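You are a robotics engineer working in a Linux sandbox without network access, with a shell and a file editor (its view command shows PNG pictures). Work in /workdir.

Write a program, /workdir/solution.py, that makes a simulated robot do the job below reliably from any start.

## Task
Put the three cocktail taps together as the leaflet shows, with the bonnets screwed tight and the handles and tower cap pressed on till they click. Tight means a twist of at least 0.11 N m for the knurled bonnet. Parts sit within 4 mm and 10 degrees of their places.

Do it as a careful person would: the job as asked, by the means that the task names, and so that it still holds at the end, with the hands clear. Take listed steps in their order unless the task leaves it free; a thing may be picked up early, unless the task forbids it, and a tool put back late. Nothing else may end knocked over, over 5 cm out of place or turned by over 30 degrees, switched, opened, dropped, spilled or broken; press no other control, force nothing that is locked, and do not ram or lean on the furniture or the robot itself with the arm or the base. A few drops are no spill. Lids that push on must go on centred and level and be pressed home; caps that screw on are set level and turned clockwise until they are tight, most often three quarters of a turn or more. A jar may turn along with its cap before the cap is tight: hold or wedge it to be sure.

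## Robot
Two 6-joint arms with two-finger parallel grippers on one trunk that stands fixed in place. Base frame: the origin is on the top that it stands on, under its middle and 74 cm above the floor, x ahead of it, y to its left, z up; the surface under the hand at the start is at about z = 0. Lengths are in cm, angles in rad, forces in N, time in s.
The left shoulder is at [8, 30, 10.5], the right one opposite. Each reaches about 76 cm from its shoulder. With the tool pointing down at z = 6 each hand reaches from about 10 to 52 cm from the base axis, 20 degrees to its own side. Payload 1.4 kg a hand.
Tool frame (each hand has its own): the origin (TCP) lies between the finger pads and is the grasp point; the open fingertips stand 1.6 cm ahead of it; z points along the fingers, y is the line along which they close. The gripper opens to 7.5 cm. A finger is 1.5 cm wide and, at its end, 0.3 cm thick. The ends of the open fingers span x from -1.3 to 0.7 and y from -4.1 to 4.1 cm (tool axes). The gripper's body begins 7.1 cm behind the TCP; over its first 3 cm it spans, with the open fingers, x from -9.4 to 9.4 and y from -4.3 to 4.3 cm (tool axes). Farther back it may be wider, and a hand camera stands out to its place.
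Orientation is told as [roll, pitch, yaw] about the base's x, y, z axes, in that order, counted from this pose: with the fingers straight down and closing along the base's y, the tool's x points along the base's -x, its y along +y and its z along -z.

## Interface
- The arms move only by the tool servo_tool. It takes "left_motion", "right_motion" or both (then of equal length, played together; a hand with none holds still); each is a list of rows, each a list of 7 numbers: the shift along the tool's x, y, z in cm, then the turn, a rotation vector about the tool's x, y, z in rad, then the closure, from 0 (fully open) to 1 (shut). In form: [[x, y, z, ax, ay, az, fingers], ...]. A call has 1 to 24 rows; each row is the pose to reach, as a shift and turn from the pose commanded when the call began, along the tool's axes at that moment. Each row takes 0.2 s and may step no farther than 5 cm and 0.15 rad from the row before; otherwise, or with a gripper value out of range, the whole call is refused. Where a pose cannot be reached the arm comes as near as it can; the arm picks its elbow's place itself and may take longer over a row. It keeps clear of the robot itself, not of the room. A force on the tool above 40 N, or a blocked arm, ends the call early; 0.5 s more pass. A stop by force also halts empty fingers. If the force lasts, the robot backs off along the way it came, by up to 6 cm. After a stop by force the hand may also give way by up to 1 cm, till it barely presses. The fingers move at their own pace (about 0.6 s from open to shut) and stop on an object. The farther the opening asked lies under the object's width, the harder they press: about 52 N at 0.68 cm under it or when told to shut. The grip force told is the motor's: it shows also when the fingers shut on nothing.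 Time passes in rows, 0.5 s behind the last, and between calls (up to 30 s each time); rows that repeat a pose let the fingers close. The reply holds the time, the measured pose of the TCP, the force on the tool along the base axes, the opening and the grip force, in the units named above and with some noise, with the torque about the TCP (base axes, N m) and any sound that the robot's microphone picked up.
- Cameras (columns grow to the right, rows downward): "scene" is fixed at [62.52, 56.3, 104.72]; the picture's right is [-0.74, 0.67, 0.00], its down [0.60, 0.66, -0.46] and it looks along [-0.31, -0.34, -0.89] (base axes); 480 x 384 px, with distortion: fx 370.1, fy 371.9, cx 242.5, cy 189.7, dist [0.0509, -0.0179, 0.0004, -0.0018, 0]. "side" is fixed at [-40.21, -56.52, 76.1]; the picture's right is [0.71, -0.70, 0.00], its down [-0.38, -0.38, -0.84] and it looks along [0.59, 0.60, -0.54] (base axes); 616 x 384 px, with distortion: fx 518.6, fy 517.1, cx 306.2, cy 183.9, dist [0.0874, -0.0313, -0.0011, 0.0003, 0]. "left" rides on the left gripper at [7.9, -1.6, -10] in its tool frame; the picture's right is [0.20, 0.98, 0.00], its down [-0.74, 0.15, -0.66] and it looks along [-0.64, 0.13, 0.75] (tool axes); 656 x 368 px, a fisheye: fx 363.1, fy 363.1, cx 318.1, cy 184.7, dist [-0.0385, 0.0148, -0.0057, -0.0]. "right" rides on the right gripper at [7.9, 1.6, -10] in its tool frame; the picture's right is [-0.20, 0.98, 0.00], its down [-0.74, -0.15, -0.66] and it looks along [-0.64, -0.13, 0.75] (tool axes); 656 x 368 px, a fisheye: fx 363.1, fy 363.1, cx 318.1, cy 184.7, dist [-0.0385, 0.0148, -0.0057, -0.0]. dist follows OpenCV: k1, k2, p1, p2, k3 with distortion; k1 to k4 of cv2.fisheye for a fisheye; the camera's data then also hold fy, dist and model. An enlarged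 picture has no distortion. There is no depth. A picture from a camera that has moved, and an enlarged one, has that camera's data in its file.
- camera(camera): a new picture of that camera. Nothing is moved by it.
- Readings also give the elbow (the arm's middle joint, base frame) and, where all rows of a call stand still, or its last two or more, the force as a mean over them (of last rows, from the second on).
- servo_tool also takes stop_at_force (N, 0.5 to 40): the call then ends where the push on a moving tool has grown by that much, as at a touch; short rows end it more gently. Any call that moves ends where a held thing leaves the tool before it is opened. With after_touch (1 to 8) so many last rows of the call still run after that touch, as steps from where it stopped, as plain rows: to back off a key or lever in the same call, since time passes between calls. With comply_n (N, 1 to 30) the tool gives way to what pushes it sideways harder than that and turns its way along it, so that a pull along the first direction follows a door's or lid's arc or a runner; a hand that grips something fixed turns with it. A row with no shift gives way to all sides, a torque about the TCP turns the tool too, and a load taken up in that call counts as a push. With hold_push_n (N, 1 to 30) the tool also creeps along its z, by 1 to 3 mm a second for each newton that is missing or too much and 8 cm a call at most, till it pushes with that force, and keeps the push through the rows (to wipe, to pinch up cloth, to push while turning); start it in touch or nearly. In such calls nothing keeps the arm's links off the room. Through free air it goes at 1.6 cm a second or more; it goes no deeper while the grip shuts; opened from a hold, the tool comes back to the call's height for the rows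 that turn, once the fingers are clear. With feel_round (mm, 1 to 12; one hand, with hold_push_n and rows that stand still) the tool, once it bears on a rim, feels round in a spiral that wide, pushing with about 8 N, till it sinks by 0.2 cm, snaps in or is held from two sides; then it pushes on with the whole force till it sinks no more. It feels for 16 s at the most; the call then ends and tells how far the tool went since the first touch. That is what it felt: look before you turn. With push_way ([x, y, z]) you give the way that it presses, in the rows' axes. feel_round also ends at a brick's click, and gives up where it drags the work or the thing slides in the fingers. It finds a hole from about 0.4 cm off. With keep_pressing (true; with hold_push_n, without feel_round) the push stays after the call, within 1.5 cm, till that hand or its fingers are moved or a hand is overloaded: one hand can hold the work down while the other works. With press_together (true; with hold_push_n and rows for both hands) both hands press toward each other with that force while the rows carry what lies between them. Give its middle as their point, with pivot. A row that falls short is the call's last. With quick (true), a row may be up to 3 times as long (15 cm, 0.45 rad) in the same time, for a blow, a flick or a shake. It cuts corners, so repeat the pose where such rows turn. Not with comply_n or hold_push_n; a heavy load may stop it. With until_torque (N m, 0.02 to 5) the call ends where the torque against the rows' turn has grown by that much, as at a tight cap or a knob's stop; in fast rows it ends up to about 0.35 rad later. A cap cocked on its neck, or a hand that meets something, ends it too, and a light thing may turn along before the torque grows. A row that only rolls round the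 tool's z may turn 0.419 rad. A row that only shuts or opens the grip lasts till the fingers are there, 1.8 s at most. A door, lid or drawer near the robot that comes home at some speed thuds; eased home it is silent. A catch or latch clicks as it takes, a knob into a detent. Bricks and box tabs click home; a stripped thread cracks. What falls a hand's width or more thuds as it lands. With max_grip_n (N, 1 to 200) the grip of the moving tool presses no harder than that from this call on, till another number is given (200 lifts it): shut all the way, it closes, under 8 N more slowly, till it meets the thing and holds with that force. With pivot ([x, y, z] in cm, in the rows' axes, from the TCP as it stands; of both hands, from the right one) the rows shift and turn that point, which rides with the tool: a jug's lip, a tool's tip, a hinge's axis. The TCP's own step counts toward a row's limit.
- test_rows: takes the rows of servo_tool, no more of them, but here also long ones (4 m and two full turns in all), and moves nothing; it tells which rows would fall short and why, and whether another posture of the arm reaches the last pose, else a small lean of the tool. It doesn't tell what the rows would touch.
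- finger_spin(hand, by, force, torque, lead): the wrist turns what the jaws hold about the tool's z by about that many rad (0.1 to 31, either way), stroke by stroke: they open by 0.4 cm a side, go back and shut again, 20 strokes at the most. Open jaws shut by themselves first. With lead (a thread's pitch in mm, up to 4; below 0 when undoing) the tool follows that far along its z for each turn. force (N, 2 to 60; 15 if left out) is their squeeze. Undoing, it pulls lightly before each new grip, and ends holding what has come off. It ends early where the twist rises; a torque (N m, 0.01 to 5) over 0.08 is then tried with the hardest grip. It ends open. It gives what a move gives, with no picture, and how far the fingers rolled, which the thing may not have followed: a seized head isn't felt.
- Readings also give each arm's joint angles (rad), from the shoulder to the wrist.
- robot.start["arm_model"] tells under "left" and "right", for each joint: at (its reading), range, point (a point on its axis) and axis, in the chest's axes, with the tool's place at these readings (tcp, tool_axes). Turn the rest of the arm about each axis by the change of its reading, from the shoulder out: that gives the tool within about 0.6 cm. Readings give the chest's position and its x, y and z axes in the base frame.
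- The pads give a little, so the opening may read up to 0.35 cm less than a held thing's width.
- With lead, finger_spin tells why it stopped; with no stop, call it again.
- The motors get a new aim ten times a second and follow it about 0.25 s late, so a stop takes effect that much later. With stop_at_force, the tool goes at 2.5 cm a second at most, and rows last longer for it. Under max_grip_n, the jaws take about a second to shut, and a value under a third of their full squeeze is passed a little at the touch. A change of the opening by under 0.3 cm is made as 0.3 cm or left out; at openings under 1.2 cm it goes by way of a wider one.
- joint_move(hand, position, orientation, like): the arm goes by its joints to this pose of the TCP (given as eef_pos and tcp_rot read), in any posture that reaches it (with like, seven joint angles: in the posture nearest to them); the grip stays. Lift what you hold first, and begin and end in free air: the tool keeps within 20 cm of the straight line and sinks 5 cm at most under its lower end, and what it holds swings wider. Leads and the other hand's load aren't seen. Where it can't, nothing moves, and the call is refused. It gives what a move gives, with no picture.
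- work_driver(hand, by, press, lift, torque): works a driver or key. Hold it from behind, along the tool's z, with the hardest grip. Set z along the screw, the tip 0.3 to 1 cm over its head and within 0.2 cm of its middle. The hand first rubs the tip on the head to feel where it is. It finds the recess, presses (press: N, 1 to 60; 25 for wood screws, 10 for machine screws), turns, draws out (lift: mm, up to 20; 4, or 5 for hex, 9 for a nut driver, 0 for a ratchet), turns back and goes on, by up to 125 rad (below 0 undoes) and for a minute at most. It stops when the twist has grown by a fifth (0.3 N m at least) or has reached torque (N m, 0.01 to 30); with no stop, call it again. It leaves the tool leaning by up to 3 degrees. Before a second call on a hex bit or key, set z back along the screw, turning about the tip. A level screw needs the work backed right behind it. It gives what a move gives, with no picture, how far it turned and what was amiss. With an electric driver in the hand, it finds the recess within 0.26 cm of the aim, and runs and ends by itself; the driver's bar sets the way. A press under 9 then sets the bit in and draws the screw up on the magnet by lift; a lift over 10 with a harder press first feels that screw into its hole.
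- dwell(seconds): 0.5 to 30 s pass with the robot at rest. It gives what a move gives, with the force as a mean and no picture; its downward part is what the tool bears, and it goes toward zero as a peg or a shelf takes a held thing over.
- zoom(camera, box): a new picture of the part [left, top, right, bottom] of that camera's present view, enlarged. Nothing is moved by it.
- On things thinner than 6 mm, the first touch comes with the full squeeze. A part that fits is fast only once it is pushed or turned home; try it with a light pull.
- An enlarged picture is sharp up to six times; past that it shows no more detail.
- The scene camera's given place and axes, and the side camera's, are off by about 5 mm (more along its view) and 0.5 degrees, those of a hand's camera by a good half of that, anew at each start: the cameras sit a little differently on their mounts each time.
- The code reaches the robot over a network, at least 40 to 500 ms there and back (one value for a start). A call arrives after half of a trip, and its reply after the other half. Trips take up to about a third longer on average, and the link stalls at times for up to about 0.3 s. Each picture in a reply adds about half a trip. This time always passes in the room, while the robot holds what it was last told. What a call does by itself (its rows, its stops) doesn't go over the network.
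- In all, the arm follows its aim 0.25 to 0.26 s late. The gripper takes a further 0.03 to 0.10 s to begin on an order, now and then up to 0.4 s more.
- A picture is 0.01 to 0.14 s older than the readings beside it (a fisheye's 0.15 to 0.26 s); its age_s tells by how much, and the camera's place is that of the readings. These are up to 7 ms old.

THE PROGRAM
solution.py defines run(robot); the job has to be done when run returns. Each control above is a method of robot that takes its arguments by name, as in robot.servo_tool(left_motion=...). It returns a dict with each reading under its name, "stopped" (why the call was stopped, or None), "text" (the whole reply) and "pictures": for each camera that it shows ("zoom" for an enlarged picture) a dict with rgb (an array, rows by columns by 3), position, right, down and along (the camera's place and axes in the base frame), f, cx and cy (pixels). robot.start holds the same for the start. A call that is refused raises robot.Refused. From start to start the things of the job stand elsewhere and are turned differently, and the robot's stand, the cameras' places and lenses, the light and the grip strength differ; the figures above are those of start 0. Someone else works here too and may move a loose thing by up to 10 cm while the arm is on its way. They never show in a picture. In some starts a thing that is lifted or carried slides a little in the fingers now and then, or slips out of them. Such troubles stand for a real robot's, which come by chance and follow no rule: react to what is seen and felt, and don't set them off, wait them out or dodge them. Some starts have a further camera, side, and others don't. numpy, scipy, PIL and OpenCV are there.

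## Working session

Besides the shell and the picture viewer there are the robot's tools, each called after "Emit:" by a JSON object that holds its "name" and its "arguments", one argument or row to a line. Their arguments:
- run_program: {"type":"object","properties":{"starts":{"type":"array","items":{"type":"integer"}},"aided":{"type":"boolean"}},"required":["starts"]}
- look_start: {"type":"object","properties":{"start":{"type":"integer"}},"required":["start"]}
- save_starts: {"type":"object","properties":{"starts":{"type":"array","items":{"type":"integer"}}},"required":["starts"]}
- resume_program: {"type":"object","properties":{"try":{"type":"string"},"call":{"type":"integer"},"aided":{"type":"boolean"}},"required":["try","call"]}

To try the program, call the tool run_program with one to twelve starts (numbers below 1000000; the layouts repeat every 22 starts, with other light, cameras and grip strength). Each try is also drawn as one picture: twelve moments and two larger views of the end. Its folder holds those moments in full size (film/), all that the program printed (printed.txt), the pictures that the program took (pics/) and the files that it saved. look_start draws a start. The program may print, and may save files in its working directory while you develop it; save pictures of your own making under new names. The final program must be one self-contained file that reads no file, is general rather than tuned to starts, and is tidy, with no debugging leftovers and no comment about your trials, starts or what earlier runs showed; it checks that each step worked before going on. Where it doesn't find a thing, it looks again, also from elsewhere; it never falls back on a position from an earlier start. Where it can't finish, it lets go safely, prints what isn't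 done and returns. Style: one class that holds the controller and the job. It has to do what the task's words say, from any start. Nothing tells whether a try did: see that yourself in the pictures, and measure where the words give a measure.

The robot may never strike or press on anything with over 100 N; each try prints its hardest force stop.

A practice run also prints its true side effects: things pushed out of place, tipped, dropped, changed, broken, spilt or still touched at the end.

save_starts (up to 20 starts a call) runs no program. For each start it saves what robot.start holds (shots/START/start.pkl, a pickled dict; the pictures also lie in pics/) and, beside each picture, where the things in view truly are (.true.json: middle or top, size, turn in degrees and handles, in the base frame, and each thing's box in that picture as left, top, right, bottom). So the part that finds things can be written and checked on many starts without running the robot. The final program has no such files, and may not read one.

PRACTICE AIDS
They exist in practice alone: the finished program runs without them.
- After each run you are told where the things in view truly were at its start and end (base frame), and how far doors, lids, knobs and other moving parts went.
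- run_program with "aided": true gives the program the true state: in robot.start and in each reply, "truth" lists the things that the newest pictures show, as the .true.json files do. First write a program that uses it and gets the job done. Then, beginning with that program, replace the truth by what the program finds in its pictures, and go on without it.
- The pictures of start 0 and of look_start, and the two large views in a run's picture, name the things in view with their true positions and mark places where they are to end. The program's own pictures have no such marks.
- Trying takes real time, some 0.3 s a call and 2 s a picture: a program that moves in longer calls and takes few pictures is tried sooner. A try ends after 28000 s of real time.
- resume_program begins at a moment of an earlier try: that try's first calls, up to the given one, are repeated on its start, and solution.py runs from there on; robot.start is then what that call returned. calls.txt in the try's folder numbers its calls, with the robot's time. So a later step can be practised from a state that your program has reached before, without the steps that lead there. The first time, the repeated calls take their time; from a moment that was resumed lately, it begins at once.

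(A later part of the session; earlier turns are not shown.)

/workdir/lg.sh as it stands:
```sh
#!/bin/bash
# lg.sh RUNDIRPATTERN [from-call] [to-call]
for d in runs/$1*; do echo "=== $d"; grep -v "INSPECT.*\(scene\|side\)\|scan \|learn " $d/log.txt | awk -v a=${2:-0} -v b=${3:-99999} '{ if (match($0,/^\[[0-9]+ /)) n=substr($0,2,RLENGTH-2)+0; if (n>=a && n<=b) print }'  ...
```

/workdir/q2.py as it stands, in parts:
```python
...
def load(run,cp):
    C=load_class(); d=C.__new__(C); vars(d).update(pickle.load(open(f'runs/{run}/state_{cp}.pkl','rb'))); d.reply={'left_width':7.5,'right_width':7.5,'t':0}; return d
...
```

```bash
cd /workdir && cat b.txt
```

```text
036_start47 245 [ 0.1 -3.9  2. ] 0 5 || [-0.1 -0.1  0. ] 5 0.74 | [-0.1 -0.1  0. ] 5 0.74 | [-0.1 -0.1  0. ] 5 0.74 |
036_start47 259 [ 0.1 -0.   0.9] 0 0 || [-0.1  0.  -0. ] 1 0.73 | [-0.1  0.  -0. ] 1 0.73 | [-0.1  0.  -0. ] 1 0.73 |
036_start67 159 [0.1 4.  2.7] 0 0 || [ 0.1  0.1 -0.1] 2 0.8 | [ 0.1  0.1 -0.1] 2 0.8 | [ 0.1  0.1 -0.1] 2 0.8 |
036_start67 177 [0.1 3.9 2. ] 0 5 || [ 0.1  0.  -0.1] 5 0.8 | [ 0.1  0.  -0.1] 5 0.8 | [ 0.1  0.  -0.1] 5 0.8 |
036_start67 191 [0.1 0.  0.9] 1 0 || [ 0.  0. -0.] 2 0.81 | [ 0.  0. -0.] 2 0.81 | [ 0.  0. -0.] 2 0.81 |
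036_start68 154 [0.2 3.2 1.9] 0 5 || [0.1 0.1 0. ] 5 0.77 | [0.1 0.1 0. ] 5 0.77 | [0.1 0.1 0. ] 5 0.77 |
036_start68 170 [ 0.2 -0.   0.9] 0 0 || [0.1 0.1 0. ] 0 0.81 | [0.1 0.1 0. ] 0 0.81 | [0.1 0.1 0. ] 0 0.81 |
036_start68 183 [ 0.1 -0.1  0.9] 0 0 || [-0.   0.1  0.1] 1 0.76 | [-0.   0.1  0.1] 1 0.76 | [-0.   0.1  0.1] 1 0.76 |
037_start76 157 [0.2 3.8 2.7] 0 0 || [ 0.2 -0.  -0.1] 1 0.8 | [ 0.2 -0.  -0. ] 1 0.8 | [ 0.2 -0.  -0. ] 1 0.8 |
037_start76 170 [0.1 3.8 2.7] 0 0 || [ 0.3 -0.  -0. ] 0 0.84 | [ 0.3 -0.  -0. ] 0 0.84 | [ 0.3 -0.  -0. ] 0 0.84 |
037_start76 184 [0.1 3.7 2. ] 0 5 || [ 0.1 -0.   0. ] 6 0.79 | [ 0.1 -0.   0. ] 6 0.79 | [ 0.1 -0.   0. ] 6 0.79 |
037_start76 198 [ 0.  -0.1  0.9] 0 0 || [0.1 0.  0. ] 0 0.74 | [0.1 0.  0. ] 0 0.74 | [0.1 0.  0. ] 0 0.74 |
037_start79 210 [ 0.2 -3.9  2.7] 0 0 || [-0.2 -0.   0. ] 0 0.82 | [-0.2 -0.   0. ] 0 0.82 | [-0.2 -0.   0. ] 0 0.82 |
037_start79 224 [ 0.  -3.9  2.7] -1 0 || [-0.2 -0.1  0.1] 0 0.75 | [-0.2 -0.1  0.1] 0 0.75 | [-0.2 -0.1  0.1] 0 0.75 |
037_start79 238 [ 0.  -0.1  0.9] 0 0 || [-0.1  0.1  0.1] 0 0.83 | [-0.1  0.1  0.1] 0 0.83 | [-0.1  0.1  0.1] 0 0.83 |
040_start88 208 [-0.4 -3.9  2.7] 0 0 || [ 0.2 -0.  -0. ] 1 0.74 | [ 0.2 -0.  -0. ] 1 0.74 | [ 0.2 -0.  -0. ] 1 0.74 |
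040_start88 223 [-0.3 -3.9  2.7] -1 0 || [ 0.1 -0.  -0. ] 1 0.74 | [ 0.1 -0.  -0. ] 1 0.74 | [ 0.1 -0.  -0. ] 1 0.74 |
040_start88 236 [-0.1 -3.9  2.7] 1 0 || [0.1 0.1 0. ] 1 0.73 | [0.1 0.1 0. ] 1 0.73 | [0.1 0.1 0. ] 1 0.73 |
040_start88 250 [ 0.1 -0.1  0.9] 0 0 || [-0.1 -0.  -0. ] 1 0.75 | [ 0.1 -0.  -0. ] 0 0.76 | [ 0.1 -0.  -0. ] 0 0.76 |
040_start92 205 [ 0.3 -4.1  2.7] 0 0 || [0. 0. 0.] 0 0.7 | [0. 0. 0.] 0 0.7 | [0. 0. 0.] 0 0.7 |
040_start92 218 [ 0.2 -4.   2.7] 0 0 || [ 0.3  0.  -0.1] 0 0.79 | [ 0.3  0.  -0.1] 0 0.79 | [ 0.3  0.  -0.1] 0 0.79 |
040_start92 231 [ 0.4 -3.9  2.7] -3 0 || [ 0.1  0.1 -0.1] 0 0.8 | [ 0.1  0.1 -0. ] 0 0.8 | [ 0.1  0.1 -0. ] 0 0.8 |
040_start92 248 [ 0.1 -3.8  2. ] -1 5 || [ 0.1 -0.   0. ] 5 0.73 | [ 0.1 -0.   0. ] 5 0.73 | [ 0.1 -0.   0. ] 5 0.73 |
040_start92 261 [-0.   0.1  0.9] 0 0 || [ 0.2 -0.   0. ] 0 0.76 | [ 0.2 -0.   0. ] 0 0.76 | [ 0.2 -0.   0. ] 0 0.76 |
043_start60 366 [ 0.4 -3.9  2.7] 0 0 || [ 0.4  0.1 -0.1] 2 0.77 | [ 0.4  0.1 -0.1] 2 0.77 | [ 0.4  0.1 -0.1] 2 0.77 |
043_start60 383 [ 0.2 -3.8  2.7] -3 0 || [ 0.1  0.1 -0.1] 2 0.8 | [ 0.1  0.1 -0.1] 2 0.8 | [ 0.1  0.1 -0.1] 2 0.8 |
043_start60 397 [ 0.3 -3.9  2.7] -2 0 || [ 0.4  0.2 -0.2] 2 0.79 | [ 0.4  0.2 -0.2] 2 0.79 | [ 0.4  0.2 -0.2] 2 0.8 |
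043_start60 400 [ 0.3 -3.9  2.7] -2 0 || [ 0.4  0.2 -0.2] 2 0.81 | [ 0.4  0.2 -0.2] 2 0.81 | [ 0.4  0.2 -0.2] 2 0.81 |
043_start60 403 [ 0.3 -3.9  2.7] -2 0 || [ 0.4  0.2 -0.2] 2 0.8 | [ 0.4  0.2 -0.2] 2 0.8 | [ 0.4  0.2 -0.2] 2 0.8 |
043_start60 406 [ 0.3 -3.9  2.7] -2 0 || [ 0.4  0.1 -0.2] 2 0.8 | [ 0.4  0.1 -0.2] 2 0.8 | [ 0.4  0.1 -0.2] 2 0.8 |
043_start60 409 [ 0.3 -3.9  2.7] -2 0 || [ 0.4  0.2 -0.2] 2 0.8 | [ 0.4  0.2 -0.2] 2 0.8 | [ 0.4  0.2 -0.2] 2 0.8 |
043_start60 412 [ 0.3 -3.9  2.7] -2 0 || [ 0.3  0.1 -0.1] 2 0.79 | [ 0.3  0.1 -0.1] 2 0.79 | [ 0.3  0.1 -0.1] 2 0.79 |
043_start60 415 [ 0.3 -3.9  2.7] -2 0 || [ 0.2  0.2 -0.1] 2 0.8 | [ 0.2  0.2 -0.1] 2 0.8 | [ 0.2  0.2 -0.1] 2 0.8 |
043_start60 418 [ 0.3 -3.9  2.7] -2 0 || [ 0.3  0.2 -0.2] 2 0.8 | [ 0.3  0.2 -0.2] 2 0.8 | [ 0.3  0.2 -0.2] 2 0.8 |
043_start60 421 [ 0.3 -3.9  2.7] -2 0 || [ 0.2  0.2 -0.1] 2 0.8 | [ 0.2  0.2 -0.1] 2 0.8 | [ 0.2  0.2 -0.1] 2 0.8 |
043_start60 424 [ 0.3 -3.9  2.7] -2 0 || [ 0.2  0.2 -0.1] 2 0.78 | [ 0.2  0.2 -0.1] 2 0.78 | [ 0.2  0.2 -0.1] 2 0.78 |
043_start60 427 [ 0.3 -3.9  2.7] -2 0 || [ 0.3  0.2 -0.1] 2 0.8 | [ 0.3  0.2 -0.1] 2 0.8 | [ 0.3  0.2 -0.1] 2 0.8 |
043_start60 430 [ 0.3 -3.9  2.7] -2 0 || [ 0.2  0.1 -0.1] 3 0.8 | [ 0.2  0.1 -0.1] 3 0.8 | [ 0.2  0.1 -0.1] 2 0.8 |
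043_start75 427 [ 0.7 -3.4  3.1] 0 5 || [ 0.3  0.1 -0.1] 3 0.79 | [ 0.3  0.1 -0.1] 3 0.79 | [ 0.3  0.1 -0.1] 3 0.79 |
043_start75 443 [ 0.2 -3.3  3.1] -4 5 || [ 0.1  0.1 -0.1] 5 0.78 | [ 0.1  0.1 -0.1] 5 0.78 | [ 0.1  0.1 -0.1] 5 0.78 |
043_start75 446 [ 0.2 -3.3  3.1] -4 5 || [ 0.3  0.1 -0.1] 5 0.79 | [ 0.3  0.1 -0.1] 5 0.79 | [ 0.3  0.1 -0.1] 5 0.8 |
043_start75 449 [ 0.2 -3.3  3.1] -4 5 || [ 0.2  0.1 -0.2] 3 0.78 | [ 0.2  0.1 -0.2] 3 0.78 | [ 0.2  0.1 -0.2] 3 0.78 |
043_start75 452 [ 0.2 -3.3  3.1] -4 5 || [ 0.2  0.  -0.2] 3 0.77 | [ 0.2  0.  -0.2] 3 0.77 | [ 0.2  0.  -0.2] 3 0.77 |
043_start75 455 [ 0.2 -3.3  3.1] -4 5 || [ 0.2  0.1 -0.2] 2 0.77 | [ 0.2  0.1 -0.2] 2 0.77 | [ 0.2  0.1 -0.2] 2 0.77 |
043_start75 458 [ 0.2 -3.3  3.1] -4 5 || [ 0.2  0.1 -0.1] 4 0.81 | [ 0.2  0.1 -0.1] 4 0.81 | [ 0.2  0.1 -0.1] 4 0.81 |
043_start75 461 [ 0.2 -3.3  3.1] -4 5 || [ 0.3  0.1 -0.2] 3 0.78 | [ 0.3  0.1 -0.2] 3 0.78 | [ 0.3  0.1 -0.2] 3 0.78 |
043_start75 464 [ 0.2 -3.3  3.1] -4 5 || [ 0.3  0.1 -0.2] 3 0.77 | [ 0.3  0.1 -0.2] 3 0.77 | [ 0.3  0.1 -0.2] 3 0.77 |
043_start75 467 [ 0.2 -3.3  3.1] -4 5 || [ 0.3  0.1 -0.1] 5 0.79 | [ 0.3  0.1 -0.1] 5 0.79 | [ 0.3  0.1 -0.1] 5 0.79 |
043_start75 470 [ 0.2 -3.3  3.1] -4 5 || [ 0.3  0.1 -0.1] 5 0.79 | [ 0.3  0.1 -0.1] 5 0.79 | [ 0.3  0.1 -0.1] 5 0.79 |
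043_start75 473 [ 0.2 -3.3  3.1] -4 5 || [ 0.2  0.1 -0.1] 5 0.8 | [ 0.2  0.1 -0.1] 5 0.8 | [ 0.2  0.1 -0.1] 5 0.8 |
043_start75 476 [ 0.2 -3.3  3.1] -4 5 || [ 0.2  0.1 -0.1] 5 0.81 | [ 0.2  0.1 -0.1] 5 0.81 | [ 0.2  0.1 -0.1] 5 0.81 |
044_start82 262 [ 0.  -3.7  2. ] 0 5 || [ 0.2 -0.1 -0.1] 5 0.8 | [ 0.2 -0.1 -0.1] 5 0.8 | [ 0.2 -0.1 -0.1] 5 0.8 |
044_start82 277 [0.1 0.  0.9] 0 0 || [ 0.1 -0.1  0. ] 0 0.8 | [ 0.1 -0.1  0. ] 0 0.8 | [ 0.1 -0.1  0. ] 0 0.8 |
044_start97 1573 [-0.  -2.9  1.9] 0 5 || [0.2 0.2 0. ] 5 0.8 | [0.2 0.2 0. ] 5 0.8 | [ 0.2  0.2 -0. ] 5 0.81 |
044_start97 1588 [0.  0.  0.9] 0 0 || [-0.1  0.1 -0.1] 2 0.81 | [-0.1  0.1 -0.1] 2 0.81 | [-0.1  0.1 -0.1] 2 0.8 |
045_start112 202 [0.3 4.  2.7] 0 0 || [0.3 0.  0. ] 0 0.74 | [0.3 0.  0. ] 0 0.74 | [0.3 0.  0. ] 0 0.74 |
045_start112 216 [-0.2  3.9  2. ] 0 5 || [ 0.3 -0.1 -0. ] 6 0.77 | [ 0.3 -0.1 -0. ] 6 0.77 | [ 0.3 -0.1 -0. ] 6 0.77 |
045_start112 229 [-0.1  0.   0.9] 0 0 || [ 0.3 -0.1  0.1] 0 0.75 | [ 0.3 -0.1  0.1] 0 0.75 | [ 0.3 -0.1  0.1] 0 0.75 |
045_start123 222 [ 0.1 -3.4  1.9] 0 5 || [ 0.1 -0.1  0. ] 5 0.72 | [ 0.1 -0.1  0. ] 5 0.72 | [ 0.1 -0.1  0. ] 5 0.72 |
045_start123 236 [0.  0.  0.9] 0 0 || [ 0.2 -0.1  0. ] 0 0.84 | [ 0.2 -0.1  0. ] 0 0.84 | [ 0.2 -0.1  0. ] 0 0.84 |
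045_start20 307 [ 0.  -3.3  1.9] 0 5 || [ 0.1  0.1 -0.1] 5 0.75 | [ 0.1  0.1 -0.1] 5 0.75 | [ 0.1  0.1 -0.1] 5 0.75 |
045_start20 320 [ 0.  -0.1  0.9] 0 0 || [0.1 0.1 0. ] 0 0.76 | [0.1 0.1 0. ] 0 0.76 | [0.1 0.1 0. ] 0 0.76 |
045_start21 265 [ 0.2 -4.   2.7] 0 0 || [ 0.1  0.1 -0.1] 1 0.71 | [ 0.1  0.1 -0.1] 1 0.71 | [ 0.1  0.1 -0.1] 1 0.71 |
045_start21 278 [ 0.  -3.9  2. ] 1 5 || [ 0.1  0.  -0.1] 5 0.69 | [ 0.1  0.  -0.1] 5 0.69 | [ 0.1  0.  -0.1] 5 0.69 |
045_start21 293 [ 0.  -0.2  0.9] 1 0 || [0.  0.1 0.1] 0 0.74 | [0.  0.1 0.1] 0 0.74 | [0.  0.1 0.1] 0 0.74 |
[0.215 0.215 0.214] [0.362 0.362 0.363] [0.236 0.236 0.236]
```

```bash
cd /workdir && W=200 ./lg.sh 045_start21 120 215 | head -70
```

```text
=== runs/045_start21
[123 198s] INSPECT bonnet left sure match 0.53 paint 1.0 share 1.0 own 0.46 n 361 at [-27.61 -33.28 0.1 ] 0.0 tilt 1.27
[123 198s] checkpoint ready 226
[123 198s] STEP tray [-12.1 0. 0.6]
[123 198s] fetch tray left tilt 10.0 w 0.35 [1. 0. 0.]
[127 210s] INSPECT tray left sure match 0.8 paint 0.0 share 0.74 own 0.18 n 194 at [-17.67 33.04 -0.17] 4.78 tilt 0.5
[130 216s] approach off mm [-0.5 0.1 0.4] deg [-0.2 0.1 0. ] F [0.1, -0.4, 0.3] T [0.01, 0.03, 0.04] w 2.51 0.1
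[132 220s] lifted off mm [0. 0. 0.] deg [0. -0. 0.] F [0.4, 0.0, -2.9] T [0.01, -0.11, -0.05] w 0.28 51.4
[132 220s] carry tray 75 127 top 22.79 tilt 35.4 cpu 23.6
[133 244s] > {} ['stopped in row 7 (left hand): the held thing left the tool; the commanded pose is now the measured one']
[133 244s] SETBACK the tray slipped out of the fingers true [23.9, 39.9, 1.1] [0.0, 2.2] -109.0 0
[133 244s] checkpoint setback 288
[135 248s] FIND tray
[138 253s] SCAN 138 left tray 3
[139 253s] INSPECT tray left sure match 0.77 paint 0.0 share 0.91 own 0.5 n 218 at [-15.96 29.45 -0.58] 160.48 tilt 7.03
[141 259s] INSPECT tray left sure match 0.76 paint 0.0 share 0.95 own 0.59 n 325 at [-15.51 29.63 -0.36] 160.56 tilt 1.01
[141 259s] FOUND tray 13 [23.69 40.77 0.82] tilt 1.01 true [23.9, 39.9, 1.1] [0.0, 2.2] -109.0 0
[141 259s] fetch tray left tilt 10.0 w 0.35 [-1. -0. -0.]
[144 264s] INSPECT tray left sure match 0.61 paint 0.0 share 0.8 own 0.24 n 205 at [-16.38 30.66 -0.35] 161.05 tilt 1.47
[150 274s] approach off mm [-0.6 -0.4 1. ] deg [-0. 0.2 0. ] F [1.1, 0.6, 8.3] T [-0.03, 0.14, 0.01] w 2.51 0.3
[152 278s] lifted off mm [0. 0. 0.] deg [-0. -0. 0.] F [-0.4, 0.2, -3.8] T [-0.13, -0.04, 0.02] w 0.28 50.7
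[152 278s] carry tray 66 106 top 7.78 tilt 1.85 cpu 12.1
[155 298s] sight_place match 0.8 104 moved mm [-0.2 -3.1 0.7] deg [-0.2 0.2 -0.1]
[158 303s] approach off mm [0.3 0.2 0.3] deg [0.1 0.3 -0.2] F [-1.1, -0.9, -2.2] T [0.18, 0.11, 0.02] w 0.28 51.0
[159 305s] low off mm [1. -2.2 -0.1] deg [-0.5 -0.2 -0.1] F [-0.5, 0.6, 0.0] T [-0.01, 0.05, 0.0] w 0.28 51.0
[159 305s] true [23.6, 3.7, 2.4] [1.3, 3.6] 90.0 0
[159 305s] release off mm [1. -2.2 -2.6] deg [-0.5 -0.2 -0.1] F [-0.5, 0.6, 0.0] T [-0.01, 0.05, 0.0] w 0.28 51.0
[159 305s] true [23.6, 3.7, 2.4] [1.3, 3.6] 90.0 0
[164 315s] sight_place match 0.74 319 moved mm [-0.4 -1.8 1.2] deg [-0.1 0. 0.1]
[165 315s] sight_long match 0.66 287 moved mm [-0.5 1.4 9.7] deg [-0.1 1. -0.4]
[165 315s] SEEN tray False [-15.88 0.13 1.57] up [1.03 0.09] yaw -0.43 true [23.6, 3.7, 2.4] [1.3, 3.5] 90.0 0
[165 315s] nudge [3.86 -0.09 0.05]
[165 315s] prod right [-21.36 0.67 3.16] z [0.41 0.42 -0.81]
[169 330s] sight_place match 0.77 277 moved mm [0.5 -0.2 1.2] deg [-0.1 0. -0. ]
[171 335s] approach off mm [0.3 1.1 0.4] deg [0.3 0.1 0.2] F [-0.4, -2.1, 1.0] T [-0.01, 0.0, -0.05] w 0.0 39.3
[175 344s] nudged True [3.86 -0.03 -0.07] 0.0
[178 350s] sight_place match 0.73 348 moved mm [-0.2 -0.8 0. ] deg [-0.2 -0. -0. ]
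[179 350s] sight_long match 0.58 279 moved mm [-9.3 1.7 -3.1] deg [-0.7 -0.6 -0. ]
[179 350s] SETBACK the tray does not show where it was put true [25.5, 3.4, 2.4] [1.3, 3.5] 75.0 0
[179 350s] checkpoint setback 412
[179 350s] FIND tray
[181 355s] SCAN 181 right tray 3
[182 355s] INSPECT tray right sure match 0.82 paint 0.0 share 0.63 own 0.63 n 161 at [-13.86 -7.6 1.12] 165.71 tilt 1.88
[184 362s] INSPECT tray right sure match 0.85 paint 0.0 share 0.93 own 0.46 n 298 at [-13.68 -7.31 1.06] 166.17 tilt 1.11
[184 362s] FOUND tray 15 [25.33 3.81 2.24] tilt 1.11 true [25.5, 3.4, 2.4] [1.3, 3.5] 75.0 0
[184 362s] fetch tray left tilt 30.0 w 0.35 [0. 1. 0.]
[189 377s] INSPECT tray left sure match 0.76 paint 0.0 share 0.77 own 0.26 n 190 at [-13.8 -7.33 1.21] 165.42 tilt 0.21
[195 387s] approach off mm [0.1 0.5 -1.1] deg [0.1 0.2 -0.2] F [-0.5, 0.5, 0.0] T [0.03, 0.01, 0.02] w 2.6 0.0
[197 391s] lifted off mm [0. 0. 0.] deg [0. 0. -0.] F [0.1, 0.2, -3.5] T [-0.23, 0.03, 0.0] w 0.28 50.6
[197 391s] carry tray 6 6 top 4.23 tilt 0.39 cpu 0.0
[199 393s] sight_place match 0.7 110 moved mm [0.8 -0.9 -1.1] deg [0. 0.1 -0. ]
[205 402s] approach off mm [1.7 -0.9 2. ] deg [0.3 -0.5 0. ] F [-2.7, 1.6, 11.0] T [0.11, -0.17, 0.08] w 0.23 51.3
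[206 404s] > {'stop_at_force': 8} ['stopped in row 4 (left hand): FORCE']
[206 404s] low off mm [2.7 -1.5 8.8] deg [-0.9 -1.2 -0.1] F [-1.6, 3.9, 2.3] T [0.05, -0.07, 0.07] w 0.23 51.0
[206 404s] true [27.6, 6.7, 2.4] [1.3, 3.5] 90.0 0
[206 404s] release off mm [2.7 -1.5 6.3] deg [-0.9 -1.2 -0.1] F [-1.6, 3.9, 2.3] T [0.05, -0.07, 0.07] w 0.23 51.0
[206 404s] true [27.6, 6.7, 2.4] [1.3, 3.5] 90.0 0
[211 412s] sight_place match 0.78 358 moved mm [-0.8 -2.8 0.5] deg [-0.2 0.2 -0. ]
[212 412s] sight_long match 0.82 275 moved mm [7.5 -1.2 4.4] deg [-0.2 -0.4 -0.6]
[212 412s] SEEN tray False [-11.34 -3.82 1.04] up [-0.37 0.17] yaw 179.39 true [27.6, 6.7, 2.4] [1.3, 3.5] 90.0 0
[212 412s] nudge [0.82 -0.03 0.07]
[212 412s] prod left [-13.3 -4.5 2.48] z [0.71 -0.12 -0.7 ]
[215 423s] sight_place match 0.71 420 moved mm [-0.9 -3.4 -0.7] deg [-0.3 -0.1 -0.3]
```

```bash
cd /workdir && cat > q4.py <<'EOF'
from dev import *
L=pickle.load(open('runs/'+sys.argv[1]+'/log.pkl','rb')); a,b=int(sys.argv[2]),int(sys.argv[3]); name=sys.argv[4]; h=sys.argv[5]
for n,nm,kw,r in L['log']:
    if a<=n<=b:
        T=[t for t in (r.get('truth') or []) if name in t['name']]
        print(n,nm,r.get(h+'_eef_pos'),r.get(h+'_tcp_rot'),r.get(h+'_width'),[(t['centre'],t['yaw'],t['tilt']) for t in T])
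EOF
python3 q4.py 045_start21 143 160 tray left
```

```text
143 servo_tool [27.8, 37.48, 6.97] [0.066, -0.155, 1.213] 2.51 [([25.3, 47.1, 1.1], -109.0, 0)]
144 zoom None None None [([25.3, 47.1, 1.1], -109.0, 0)]
145 servo_tool [27.25, 39.22, 3.67] [0.076, -0.157, 1.201] 2.51 [([25.3, 47.1, 1.1], -109.0, 0)]
146 servo_tool [27.14, 39.16, 2.43] [0.076, -0.155, 1.199] 2.51 [([25.3, 47.1, 1.1], -109.0, 0)]
147 servo_tool [27.05, 39.08, 1.92] [0.08, -0.152, 1.202] 2.51 [([25.3, 47.1, 1.1], -109.0, 0)]
148 servo_tool [27.04, 39.12, 1.92] [0.079, -0.152, 1.206] 2.51 [([25.3, 47.1, 1.1], -109.0, 0)]
149 servo_tool [27.05, 39.12, 1.92] [0.08, -0.15, 1.206] 2.51 [([25.3, 47.1, 1.1], -109.0, 0)]
150 servo_tool [27.06, 39.08, 1.93] [0.079, -0.152, 1.206] 2.51 [([25.3, 47.1, 1.1], -109.0, 0)]
151 servo_tool [27.21, 39.09, 1.95] [0.071, -0.159, 1.209] 0.28 [([25.3, 47.2, 1.2], -109.0, 1)]
152 servo_tool [27.4, 39.1, 4.52] [0.067, -0.155, 1.213] 0.28 [([25.5, 47.2, 3.6], -109.0, 1)]
153 servo_tool [22.61, 32.27, 9.12] [-0.044, -0.12, -1.344] 0.28 [([28.4, 26.8, 7.8], 104.0, 3)]
154 servo_tool [19.53, 11.99, 6.57] [-0.035, -0.122, -1.578] 0.28 [([23.3, 4.6, 5.1], 90.0, 2)]
155 zoom None None None [([23.3, 4.6, 5.1], 90.0, 2)]
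156 servo_tool [19.73, 11.37, 5.39] [-0.024, -0.141, -1.592] 0.28 [([23.5, 4.0, 4.1], 90.0, 1)]
157 servo_tool [19.81, 11.35, 4.34] [-0.024, -0.143, -1.586] 0.28 [([23.5, 4.0, 3.1], 90.0, 1)]
158 servo_tool [19.78, 11.34, 4.1] [-0.033, -0.143, -1.59] 0.28 [([23.5, 3.9, 2.8], 90.0, 1)]
159 servo_tool [19.84, 11.09, 3.55] [-0.024, -0.154, -1.59] 0.28 [([23.6, 3.7, 2.4], 90.0, 0)]
160 servo_tool [19.87, 11.03, 3.56] [-0.021, -0.157, -1.594] 2.58 [([23.6, 3.7, 2.4], 90.0, 0)]
```

```bash
cd /workdir && for k in tray grate cap bonnet bush lever handle "red\|orange\|green"; do echo "== $k"; grep -h -A3 "\] fetch \($k\) " runs/03[0-9]*/log.txt runs/04*/log.txt | grep "INSPECT \($k\)" | awk '{print $6,$8}' | sort -k2 -n | awk '{printf "%s:%s ", $1,$2}'; echo; done
```

```text
== tray
no:0.5 no:0.61 sure:0.61 sure:0.65 sure:0.73 sure:0.75 sure:0.76 sure:0.76 sure:0.77 sure:0.77 sure:0.79 sure:0.79 sure:0.8 sure:0.8 sure:0.81 sure:0.81 sure:0.81 sure:0.81 sure:0.81 sure:0.82 sure:0.82 sure:0.83 sure:0.83 sure:0.83 sure:0.83 sure:0.83 sure:0.83 sure:0.83 sure:0.83 sure:0.84 sure:0.85 sure:0.85 sure:0.87 sure:0.87 
== grate
no:0.27 no:0.54 sure:0.78 sure:0.79 sure:0.81 sure:0.81 sure:0.81 sure:0.81 sure:0.81 sure:0.82 sure:0.82 sure:0.82 sure:0.82 sure:0.82 sure:0.82 sure:0.82 sure:0.82 sure:0.82 sure:0.83 sure:0.83 sure:0.83 sure:0.83 sure:0.83 sure:0.83 sure:0.84 sure:0.84 sure:0.84 sure:0.85 
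== cap
sure:0.74 sure:0.75 sure:0.76 sure:0.76 sure:0.76 sure:0.76 sure:0.76 sure:0.77 sure:0.77 sure:0.77 sure:0.77 sure:0.77 sure:0.77 sure:0.78 sure:0.78 sure:0.79 sure:0.79 sure:0.79 sure:0.8 sure:0.81 sure:0.81 sure:0.81 sure:0.81 
== bonnet
no:0.09 no:0.12 no:0.17 no:0.19 no:0.23 no:0.33 no:0.46 sure:0.49 sure:0.51 sure:0.54 sure:0.54 sure:0.56 sure:0.56 sure:0.57 sure:0.57 sure:0.58 sure:0.58 sure:0.58 sure:0.59 sure:0.61 sure:0.61 sure:0.62 sure:0.62 sure:0.63 sure:0.63 sure:0.63 sure:0.64 sure:0.64 sure:0.64 sure:0.64 sure:0.64 sure:0.64 sure:0.65 sure:0.65 sure:0.65 sure:0.65 sure:0.65 sure:0.65 sure:0.66 sure:0.66 sure:0.66 sure:0.66 sure:0.67 sure:0.67 sure:0.67 sure:0.67 sure:0.68 sure:0.68 sure:0.68 sure:0.68 sure:0.68 sure:0.68 sure:0.68 sure:0.68 sure:0.69 sure:0.69 sure:0.69 sure:0.69 sure:0.69 sure:0.7 sure:0.7 sure:0.7 sure:0.7 sure:0.7 sure:0.71 sure:0.71 sure:0.72 sure:0.72 
== bush
no:0.0 no:0.12 no:0.31 sure:0.6 sure:0.6 sure:0.67 sure:0.69 sure:0.69 sure:0.7 sure:0.7 sure:0.7 sure:0.71 sure:0.71 sure:0.71 sure:0.71 sure:0.72 sure:0.72 sure:0.72 sure:0.73 sure:0.73 sure:0.73 sure:0.73 sure:0.74 sure:0.74 sure:0.74 sure:0.74 sure:0.74 sure:0.74 sure:0.75 sure:0.75 sure:0.75 sure:0.75 sure:0.75 sure:0.75 sure:0.75 sure:0.76 sure:0.76 sure:0.76 sure:0.76 sure:0.76 sure:0.76 sure:0.76 sure:0.77 sure:0.77 sure:0.77 sure:0.77 sure:0.77 sure:0.77 sure:0.77 sure:0.77 sure:0.77 sure:0.78 sure:0.78 sure:0.78 sure:0.78 sure:0.78 sure:0.79 sure:0.79 sure:0.83 
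== lever
sure:0.55 sure:0.58 sure:0.59 sure:0.6 sure:0.6 sure:0.6 sure:0.61 sure:0.61 sure:0.62 sure:0.62 sure:0.62 sure:0.62 sure:0.62 sure:0.62 sure:0.63 sure:0.63 sure:0.64 sure:0.64 sure:0.64 sure:0.65 sure:0.65 sure:0.65 sure:0.65 sure:0.65 sure:0.65 sure:0.65 sure:0.66 sure:0.66 sure:0.66 sure:0.67 sure:0.67 sure:0.67 sure:0.68 sure:0.68 sure:0.68 sure:0.68 sure:0.69 sure:0.69 sure:0.7 sure:0.7 sure:0.7 sure:0.7 sure:0.7 sure:0.71 sure:0.72 sure:0.73 sure:0.73 sure:0.75 sure:0.75 sure:0.79 
== handle
sure:0.75 sure:0.75 sure:0.77 sure:0.77 sure:0.77 sure:0.77 sure:0.78 sure:0.78 sure:0.78 sure:0.78 sure:0.78 sure:0.78 sure:0.78 sure:0.78 sure:0.78 sure:0.78 sure:0.78 sure:0.78 sure:0.78 sure:0.78 sure:0.79 sure:0.79 sure:0.79 sure:0.79 sure:0.79 sure:0.79 sure:0.79 sure:0.79 sure:0.8 sure:0.8 sure:0.8 sure:0.8 sure:0.8 sure:0.8 sure:0.8 sure:0.8 sure:0.8 sure:0.8 sure:0.8 sure:0.81 sure:0.81 sure:0.81 sure:0.81 sure:0.82 
== red\|orange\|green
sure:0.57 sure:0.72 sure:0.73 sure:0.73 sure:0.73 sure:0.74 sure:0.74 sure:0.76 sure:0.76 sure:0.76 sure:0.77 sure:0.78 sure:0.78 sure:0.79 sure:0.79 sure:0.79 sure:0.8 sure:0.8 sure:0.8 sure:0.8 sure:0.81 sure:0.81 sure:0.81 sure:0.81 sure:0.81 sure:0.81 sure:0.82 sure:0.82 sure:0.82 sure:0.82 sure:0.82 sure:0.82 sure:0.82 sure:0.82 sure:0.82 sure:0.82 sure:0.82 sure:0.82 sure:0.83 sure:0.83 sure:0.83 sure:0.83 sure:0.83 sure:0.83 sure:0.83 sure:0.83 sure:0.83 sure:0.83 sure:0.84 sure:0.84 sure:0.84 sure:0.84 sure:0.84 sure:0.84 sure:0.84 sure:0.84 sure:0.85 sure:0.85 sure:0.85 sure:0.85 sure:0.85 sure:0.85 sure:0.85 sure:0.85 sure:0.85 sure:0.86 sure:0.86 
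```

```bash
cd /workdir && grep -h "INSPECT tray" runs/03[0-9]*/log.txt runs/04*/log.txt | awk '{print $5,$6,$8}' | sort -k3 -n | awk '{printf "%s:%s:%s ", substr($1,1,2),substr($2,1,1),$3}'; echo; W=200 ./lg.sh 045_start20 725 760; W=200 ./lg.sh 045_start21 900 935
```

```text
sc:n:0.0 sc:n:0.0 sc:n:0.0 sc:n:0.0 sc:n:0.0 sc:n:0.0 sc:n:0.0 si:n:0.0 le:n:0.14 le:n:0.24 sc:n:0.27 sc:n:0.28 sc:n:0.29 sc:n:0.29 sc:n:0.3 sc:n:0.32 sc:n:0.33 sc:n:0.34 sc:n:0.34 sc:n:0.34 sc:n:0.35 sc:n:0.35 sc:n:0.35 le:n:0.36 le:n:0.36 sc:n:0.36 sc:n:0.36 si:n:0.36 si:n:0.36 le:n:0.37 le:n:0.37 le:n:0.38 sc:n:0.38 sc:n:0.38 sc:n:0.38 sc:n:0.38 sc:n:0.39 si:n:0.39 si:n:0.39 sc:n:0.4 sc:n:0.4 sc:n:0.4 sc:n:0.4 sc:n:0.4 sc:n:0.4 si:n:0.4 sc:n:0.41 sc:n:0.42 si:n:0.42 si:n:0.43 si:n:0.43 le:n:0.44 sc:n:0.44 sc:n:0.45 sc:n:0.45 si:n:0.45 le:n:0.46 sc:n:0.46 le:n:0.47 ri:n:0.49 ri:n:0.49 le:n:0.5 sc:n:0.51 si:n:0.51 si:n:0.51 si:n:0.51 le:n:0.52 sc:n:0.52 si:n:0.52 si:n:0.53 si:n:0.53 si:n:0.53 ri:n:0.54 sc:n:0.54 sc:n:0.54 sc:n:0.54 sc:n:0.54 si:n:0.54 sc:n:0.55 si:n:0.55 si:n:0.55 si:n:0.55 si:n:0.55 si:n:0.57 le:n:0.58 si:n:0.59 si:n:0.59 si:n:0.6 le:n:0.61 le:s:0.61 sc:n:0.61 si:n:0.61 si:n:0.61 sc:n:0.62 le:n:0.63 sc:n:0.63 sc:n:0.63 sc:n:0.63 sc:n:0.63 sc:n:0.64 sc:n:0.64 le:s:0.65 le:s:0.65 sc:n:0.65 si:n:0.65 le:s:0.67 sc:n:0.67 si:s:0.67 le:s:0.68 sc:n:0.68 sc:s:0.68 sc:s:0.7 sc:s:0.7 sc:s:0.7 si:s:0.7 sc:s:0.71 sc:s:0.71 sc:s:0.71 si:n:0.71 si:s:0.71 le:s:0.72 si:n:0.72 le:s:0.73 le:s:0.73 le:s:0.73 le:s:0.73 le:s:0.73 sc:n:0.73 le:s:0.74 le:s:0.74 le:s:0.75 le:s:0.75 sc:s:0.75 si:s:0.75 le:s:0.76 le:s:0.76 le:s:0.76 le:s:0.76 le:s:0.76 le:s:0.76 sc:s:0.76 sc:s:0.76 sc:s:0.76 sc:s:0.76 le:s:0.77 le:s:0.77 le:s:0.77 le:s:0.77 le:s:0.77 le:s:0.77 le:s:0.78 le:s:0.78 le:s:0.78 ri:s:0.78 sc:n:0.78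 sc:s:0.78 le:s:0.79 le:s:0.79 le:s:0.79 le:s:0.79 le:s:0.79 le:s:0.79 sc:s:0.79 sc:s:0.79 si:s:0.79 le:s:0.8 le:s:0.8 le:s:0.8 le:s:0.8 sc:s:0.8 le:s:0.81 le:s:0.81 le:s:0.81 le:s:0.81 le:s:0.81 le:s:0.81 le:s:0.81 sc:s:0.81 sc:s:0.81 le:s:0.82 le:s:0.82 le:s:0.82 le:s:0.82 le:s:0.82 le:s:0.82 le:s:0.82 le:s:0.82 le:s:0.82 le:s:0.82 le:s:0.82 le:s:0.82 ri:s:0.82 sc:s:0.82 sc:s:0.82 si:s:0.82 si:s:0.82 si:s:0.82 le:s:0.83 le:s:0.83 le:s:0.83 le:s:0.83 le:s:0.83 le:s:0.83 le:s:0.83 le:s:0.83 le:s:0.83 le:s:0.83 le:s:0.83 le:s:0.83 le:s:0.83 le:s:0.83 sc:s:0.83 le:s:0.84 le:s:0.84 le:s:0.84 le:s:0.84 ri:s:0.84 sc:s:0.84 si:s:0.84 si:s:0.84 le:n:0.85 le:s:0.85 le:s:0.85 le:s:0.85 le:s:0.85 le:s:0.85 le:s:0.85 ri:s:0.85 ri:s:0.85 sc:s:0.85 sc:s:0.85 sc:s:0.85 sc:s:0.85 si:s:0.85 le:s:0.86 le:s:0.86 le:s:0.86 le:s:0.86 ri:s:0.86 si:s:0.86 le:s:0.87 le:s:0.87 le:s:0.87 
=== runs/045_start20
[725 1616s] sight_place match 0.79 1134 moved mm [0.3 0.1 -0.4] deg [-0.1 0. 0. ]
[726 1616s] sight_on_tower match 0.71 206 moved mm [-0.5 -0.8 0.8] deg [0.6 -0.5 -0. ]
[726 1616s] SEEN bush True [-10.08 -7.87 19.48] [0.3 -0.8 60. ] tilt 0.79 true [29.3, 2.7, 19.9] [19.4, 20.4] 21.0 0
[726 1616s] checkpoint done bush 1853
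[726 1616s] STEP bonnet [-10.03 0. 19.1 ]
[726 1616s] fetch bonnet right tilt 40.0 w 2.9 [0. 0. 0.]
[730 1637s] INSPECT bonnet right sure match 0.71 paint 1.0 share 1.0 own 0.63 n 292 at [-17.73 -46.83 0.17] -80.0 tilt 0.83
[733 1643s] approach off mm [-0.2 -0.2 0.3] deg [-0. 0.1 0.1] F [-1.0, 0.4, 0.9] T [0.0, 0.05, 0.01] w 5.08 0.1
[735 1649s] lifted off mm [0. 0. 0.] deg [-0. 0. 0.] F [-0.6, -0.6, -1.6] T [-0.01, -0.02, 0.01] w 2.77 33.0
[735 1649s] carry bonnet 82 89 top 26.08 tilt 1.02 cpu 0.8
[738 1656s] measure_grip match 0.4 371 moved mm [1.1 0.3 3.7] deg [0.9 -0.8 -0.1]
[738 1656s] SETBACK the bonnet does not show in the hand true [29.3, 18.3, 19.7] [18.6, 20.8] -70.0 0
[738 1656s] checkpoint setback 1895
[738 1656s] carry bonnet 0 0 top 24.0 tilt 0.37 cpu 0.0
[740 1659s] measure_grip match 0.39 341 moved mm [0.6 3.2 3.1] deg [-1.7 1.4 0.2]
[740 1659s] SETBACK the bonnet does not show in the hand true [29.3, 18.3, 19.7] [18.6, 20.8] -70.0 0
[740 1659s] checkpoint setback 1899
[740 1659s] carry bonnet 91 98 top 26.08 tilt 1.77 cpu 0.9
[742 1668s] > {'stop_at_force': 10} ['stopped in row 9 (right hand): FORCE']
[742 1668s] low off mm [-0.3 1.2 15.2] deg [0.4 0.5 0.2] F [-1.7, -0.3, 0.6] T [-0.05, 0.0, -0.01] w 2.73 31.5
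[742 1668s] true [15.3, -21.1, 1.1] [0.0, 2.2] -116.0 0
[742 1668s] release off mm [-0.3 1.2 12.2] deg [0.4 0.5 0.2] F [-1.7, -0.3, 0.6] T [-0.05, 0.0, -0.01] w 2.73 31.5
[742 1668s] true [15.3, -21.1, 1.1] [0.0, 2.2] -116.0 0
[744 1672s] FIND bonnet
[747 1677s] INSPECT bonnet right sure match 0.62 paint 1.0 share 1.0 own 0.6 n 380 at [-17.36 -34.82 0.16] 80.0 tilt 0.29
[747 1677s] FOUND bonnet 6 [22.04 -23.96 1.26] tilt 0.29 true [15.3, -21.1, 1.1] [0.0, 2.2] -116.0 0
[747 1677s] fetch bonnet right tilt 40.0 w 2.9 [0. 0. 0.]
[750 1688s] INSPECT bonnet right sure match 0.65 paint 1.0 share 1.0 own 0.62 n 291 at [-17.42 -34.87 0.09] 80.0 tilt 0.19
[754 1696s] approach off mm [-0.4 0.7 0.1] deg [0.2 -0. -0.2] F [-1.4, 1.2, 0.1] T [0.01, 0.02, -0.01] w 5.12 0.0
[756 1702s] lifted off mm [0. 0. 0.] deg [0. 0. -0.] F [0.3, -0.2, -2.3] T [0.01, -0.06, 0.03] w 2.75 32.5
[756 1702s] carry bonnet 89 101 top 25.7 tilt 0.29 cpu 0.8
[758 1708s] measure_grip match 0.66 335 moved mm [0.8 2.1 0.8] deg [0.1 -0.1 0. ]
[760 1711s] sight_place match 0.74 542 moved mm [0.6 -0.7 0.7] deg [0.2 0. -0.2]
[760 1711s] CROSS bonnet right hand [29.38 10.93 24.15] z [0.32 0.55] true [29.3, 18.3, 19.7] [18.6, 20.8] -70.0 0
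=== runs/045_start21
[900 1979s] sight_place match 0.75 132 moved mm [0.7 -0.1 -1.2] deg [0.5 -0.4 0.3]
[903 1986s] approach off mm [-0.3 0.9 0.4] deg [0.4 -0.2 0. ] F [-0.4, -1.3, -1.5] T [0.07, 0.0, -0.04] w 0.0 35.7
[904 1987s] push [-10.62 -1.21 30.18] [0.47 0.81 -0.35] [-1.7, -2.3, 2.7] true [29.3, 10.6, 25.1] [21.0, 29.2] -20.0 0
[905 1989s] push [-10.69 -1.08 29.83] [0.47 0.81 -0.35] [0.5, -1.5, 8.8] true [29.4, 10.6, 25.1] [21.0, 29.2] -20.0 0
[906 1990s] push [-10.72 -1.1 29.33] [0.47 0.81 -0.35] [0.8, 0.0, 14.8] true [29.4, 10.6, 25.1] [21.0, 29.2] -20.0 0
[907 1992s] > {} ['heard: snap']
[907 1992s] push [-10.67 -1.32 28.66] [0.47 0.8 -0.37] [0.3, 0.5, 19.9] true [29.3, 10.5, 25.0] [20.8, 29.1] -20.0 1
[908 1994s] push [-10.63 -1.02 30.62] [0.47 0.82 -0.33] [0.7, 1.9, 1.7] true [29.3, 10.5, 25.0] [20.9, 29.1] -20.0 0
[909 1996s] pressed true [29.3, 10.5, 25.0] [20.9, 29.1] -20.0 0
[909 1996s] checkpoint done handle 2277
[909 1996s] STEP handle [-10.03 -7.8 20.9 ]
[909 1996s] fetch handle right tilt 35.0 w 2.36 [0. 0. 0.]
[912 2003s] INSPECT handle right sure match 0.8 paint 0.6 share 1.0 own 0.77 n 236 at [8.59 -37.47 1.38] 5.87 tilt 0.45
[915 2009s] approach off mm [-0.1 0.2 -1.3] deg [-0.1 0. -0.1] F [2.0, 0.2, 0.8] T [-0.01, 0.02, 0.06] w 4.58 0.1
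[917 2013s] lifted off mm [0. 0. 0.] deg [0. 0. -0.] F [0.5, -0.9, -1.5] T [0.01, -0.05, 0.01] w 2.28 51.0
[917 2013s] SETBACK a pose is out of the right arm's reach true [29.3, 10.5, 25.0] [20.9, 29.1] -20.0 0
[917 2013s] checkpoint setback 2288
[917 2013s] SETBACK a pose is out of the right arm's reach true [29.3, 10.5, 25.0] [20.9, 29.1] -20.0 0
[917 2013s] checkpoint setback 2288
[917 2013s] carry handle 47 47 top 5.52 tilt 6.27 cpu 0.0
[919 2019s] > {'stop_at_force': 10} ['stopped in row 8 (right hand): FORCE']
[919 2019s] low off mm [-1.7 0.2 16.1] deg [-0. -0.1 0.1] F [-1.0, -1.0, -0.2] T [-0.02, 0.02, -0.02] w 2.28 51.3
[919 2019s] true [29.3, 10.5, 25.0] [20.9, 29.1] -20.0 0
[919 2019s] release off mm [-1.7 0.2 13.1] deg [-0. -0.1 0.1] F [-1.0, -1.0, -0.2] T [-0.02, 0.02, -0.02] w 2.28 51.3
[919 2019s] true [29.3, 10.5, 25.0] [20.9, 29.1] -20.0 0
[921 2022s] FIND handle
[924 2026s] INSPECT handle right sure match 0.79 paint 0.69 share 1.0 own 0.72 n 250 at [-17.06 -35.34 0.31] 70.0 tilt 0.18
[924 2026s] FOUND handle 3 [21.83 -24.19 4.41] tilt 0.18 true [29.3, 10.5, 25.0] [20.9, 29.1] -20.0 0
[924 2026s] fetch handle left tilt 40.0 w 2.36 [0. 0. 0.]
[929 2042s] INSPECT handle left sure match 0.78 paint 0.9 share 1.0 own 0.62 n 236 at [-16.94 -35.18 -0.18] -70.0 tilt 0.35
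[933 2049s] approach off mm [0.1 0.4 -0.9] deg [0. -0.1 0.1] F [-1.0, 3.5, -0.8] T [0.0, 0.01, 0.02] w 4.6 0.1
[935 2054s] lifted off mm [0. 0. 0.] deg [-0. -0. -0.] F [-0.5, 2.2, -2.6] T [-0.04, -0.02, 0.03] w 2.25 50.9
[935 2054s] carry handle 39 40 top 25.76 tilt 2.94 cpu 0.7
```

```bash
cd /workdir && python3 q4.py 045_start20 740 745 bonnet right; python3 q4.py 045_start21 915 922 handle right; python3 - <<'EOF'
import pickle
L=pickle.load(open('/workdir/runs/045_start20/log.pkl','rb'))
for n,nm,kw,r in L['log']:
    if n in (741,742): print(n,nm,{k:v for k,v in kw.items() if 'motion' not in k},[ [round(x,2) for x in row] for row in kw.get('right_motion',[])][-12:],r['right_wrist_force'],r['text'][:600])
EOF
```

```text
740 zoom None None None [([29.3, 18.3, 19.7], -70.0, 0), ([15.3, -21.1, 1.1], -116.0, 0)]
741 servo_tool [22.3, -25.1, 4.83] [-0.042, -0.695, 1.44] 2.75 [([29.3, 18.3, 19.7], -70.0, 0), ([15.3, -21.1, 1.1], -116.0, 0)]
742 servo_tool [21.94, -24.89, 3.06] [-0.026, -0.709, 1.424] 2.73 [([29.3, 18.3, 19.7], -70.0, 0), ([15.3, -21.1, 1.1], -116.0, 0)]
743 servo_tool [21.96, -24.87, 3.07] [-0.028, -0.709, 1.428] 5.14 [([29.3, 18.3, 19.7], -70.0, 0), ([15.3, -21.1, 1.1], -116.0, 0)]
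744 servo_tool [21.74, -26.88, 7.31] [-0.038, -0.709, 1.431] 5.14 [([29.3, 18.3, 19.7], -70.0, 0), ([15.3, -21.1, 1.1], -116.0, 0)]
745 servo_tool [15.01, -25.53, 13.73] [0.113, -0.106, 0.492] 5.14 [([29.3, 18.3, 19.7], -70.0, 0), ([15.3, -21.1, 1.1], -116.0, 0)]
915 servo_tool [47.68, -26.85, 7.39] [-0.049, -0.613, 0.147] 4.58 [([29.3, 18.3, 25.0], -73.0, 0), ([29.3, 10.5, 25.0], -20.0, 0)]
916 servo_tool [47.66, -26.85, 7.3] [-0.052, -0.614, 0.15] 2.28 [([29.3, 18.3, 25.0], -73.0, 0), ([29.3, 10.5, 25.0], -20.0, 0)]
917 servo_tool [47.76, -26.88, 11.24] [-0.052, -0.616, 0.148] 2.28 [([29.3, 18.3, 25.0], -73.0, 0), ([29.3, 10.5, 25.0], -20.0, 0)]
918 servo_tool [22.58, -25.08, 8.85] [-0.035, -0.59, 1.255] 2.28 [([29.3, 18.3, 25.0], -73.0, 0), ([29.3, 10.5, 25.0], -20.0, 0)]
919 servo_tool [22.29, -24.91, 7.08] [-0.026, -0.595, 1.262] 2.28 [([29.3, 18.3, 25.0], -73.0, 0), ([29.3, 10.5, 25.0], -20.0, 0)]
920 servo_tool [22.29, -24.89, 7.04] [-0.023, -0.595, 1.262] 4.58 [([29.3, 18.3, 25.0], -73.0, 0), ([29.3, 10.5, 25.0], -20.0, 0)]
921 servo_tool [21.74, -26.61, 11.41] [-0.024, -0.593, 1.262] 4.58 [([29.3, 18.3, 25.0], -73.0, 0), ([29.3, 10.5, 25.0], -20.0, 0)]
922 servo_tool [24.4, -31.49, 16.95] [-0.293, -0.143, 1.772] 4.58 [([29.3, 18.3, 25.0], -73.0, 0), ([29.3, 10.5, 25.0], -20.0, 0)]
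741 servo_tool {} [[15.74, -8.51, -6.94, -0.25, 0.04, -0.33, 1.0], [18.31, -9.86, -7.01, -0.24, 0.04, -0.33, 1.0], [20.93, -10.93, -7.09, -0.23, 0.04, -0.32, 1.0], [23.58, -11.7, -7.16, -0.23, 0.03, -0.31, 1.0], [26.49, -12.22, -7.19, -0.22, 0.03, -0.3, 1.0], [29.18, -12.37, -7.68, -0.21, 0.02, -0.29, 1.0], [31.83, -12.1, -8.32, -0.2, 0.02, -0.27, 1.0], [34.53, -11.99, -7.73, -0.2, 0.03, -0.27, 1.0], [37.38, -11.89, -7.19, -0.2, 0.03, -0.27, 1.0], [40.01, -11.36, -6.97, -0.21, 0.03, -0.28, 1.0], [40.01, -11.36, -6.97, -0.21, 0.03, -0.28, 1.0], [40.01, -11.36, -6.97, -0.21, 0.03, -0.28, 1.0]] [0.6, -0.4, -0.3] t: 1665.5
left_eef_pos: [23.89, 36.63, 24.25]
left_tcp_rot: [0.005, -0.59, 0.351]
left_wrist_force: [0.1, -0.3, 0.6]
left_mean force: [0.11, -0.23, -0.31]
left_ft_torque: [-0.01, 0.0, -0.01]
left_width: 5.06
left_gripper_force: 0.1
left_joint angles: [-0.349, -0.552, 0.0, 1.789, 1.314, 1.576, 0.0]
left_elbow: [-5.09, 25.99, 33.0]
right_eef_pos: [22.3, -25.1, 4.83]
right_tcp_rot: [-0.042, -0.695, 1.44]
right_wrist_force: [0.6, -0.4, -0.3]
right_mean force: [0.12, 0.08, -0.24]
right_ft_torque: [-0.03, -0.02, 0.02]
right_width: 2.75
right_gripper_force: 31.5
right_joint angles: [-0.148, -0.469, 0
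742 servo_tool {'stop_at_force': 10} [[0.52, 0.11, 0.64, 0.0, -0.0, 0.0, 1.0], [0.69, 0.15, 0.85, 0.0, -0.0, 0.0, 1.0], [0.87, 0.18, 1.06, 0.0, -0.0, 0.0, 1.0], [1.04, 0.22, 1.27, 0.0, -0.0, 0.0, 1.0], [1.21, 0.25, 1.49, 0.0, -0.0, 0.0, 1.0], [1.39, 0.29, 1.7, 0.0, -0.01, 0.01, 1.0], [1.56, 0.33, 1.91, 0.0, -0.01, 0.01, 1.0], [1.73, 0.36, 2.12, 0.0, -0.01, 0.01, 1.0], [1.91, 0.4, 2.34, 0.0, -0.01, 0.01, 1.0], [2.08, 0.44, 2.55, 0.0, -0.01, 0.01, 1.0], [2.08, 0.44, 2.55, 0.0, -0.01, 0.01, 1.0], [2.08, 0.44, 2.55, 0.0, -0.01, 0.01, 1.0]] [-1.7, -0.3, 0.6] t: 1668.1
left_eef_pos: [23.89, 36.63, 24.25]
left_tcp_rot: [0.005, -0.59, 0.351]
left_wrist_force: [1.0, 0.6, -1.7]
left_ft_torque: [0.0, 0.01, -0.03]
left_width: 5.06
left_gripper_force: 0.0
left_joint angles: [-0.349, -0.552, 0.0, 1.789, 1.314, 1.576, 0.0]
left_elbow: [-5.09, 25.99, 33.0]
right_eef_pos: [21.94, -24.89, 3.06]
right_tcp_rot: [-0.026, -0.709, 1.424]
right_wrist_force: [-1.7, -0.3, 0.6]
right_ft_torque: [-0.05, 0.0, -0.01]
right_width: 2.73
right_gripper_force: 31.5
right_joint angles: [-0.152, -0.447, 0.0, 2.597, 0.962, 0.862, -1.557]
right_elbow: [-3.29, -28.6, 34.3]
right jo
```

```bash
cd /workdir && python3 show.py r045_start20 c3 w520 737 738 740 758 && echo ok
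```

```text
Traceback (most recent call last):
  File "/workdir/show.py", line 23, in <module>
    v=load(P[n]); k=w/max(v.size); im=cv2.resize((255*(cv2.imread(P[n])/255)**.75).astype(np.uint8),None,fx=k,fy=k,interpolation=cv2.INTER_AREA if k<1 else cv2.INTER_CUBIC); t=str(n)
           ~^^^
KeyError: 737
```

```bash
cd /workdir && python3 show.py r045_start20 c3 w520 738 740 758 && echo ok
```

```text
ok
```

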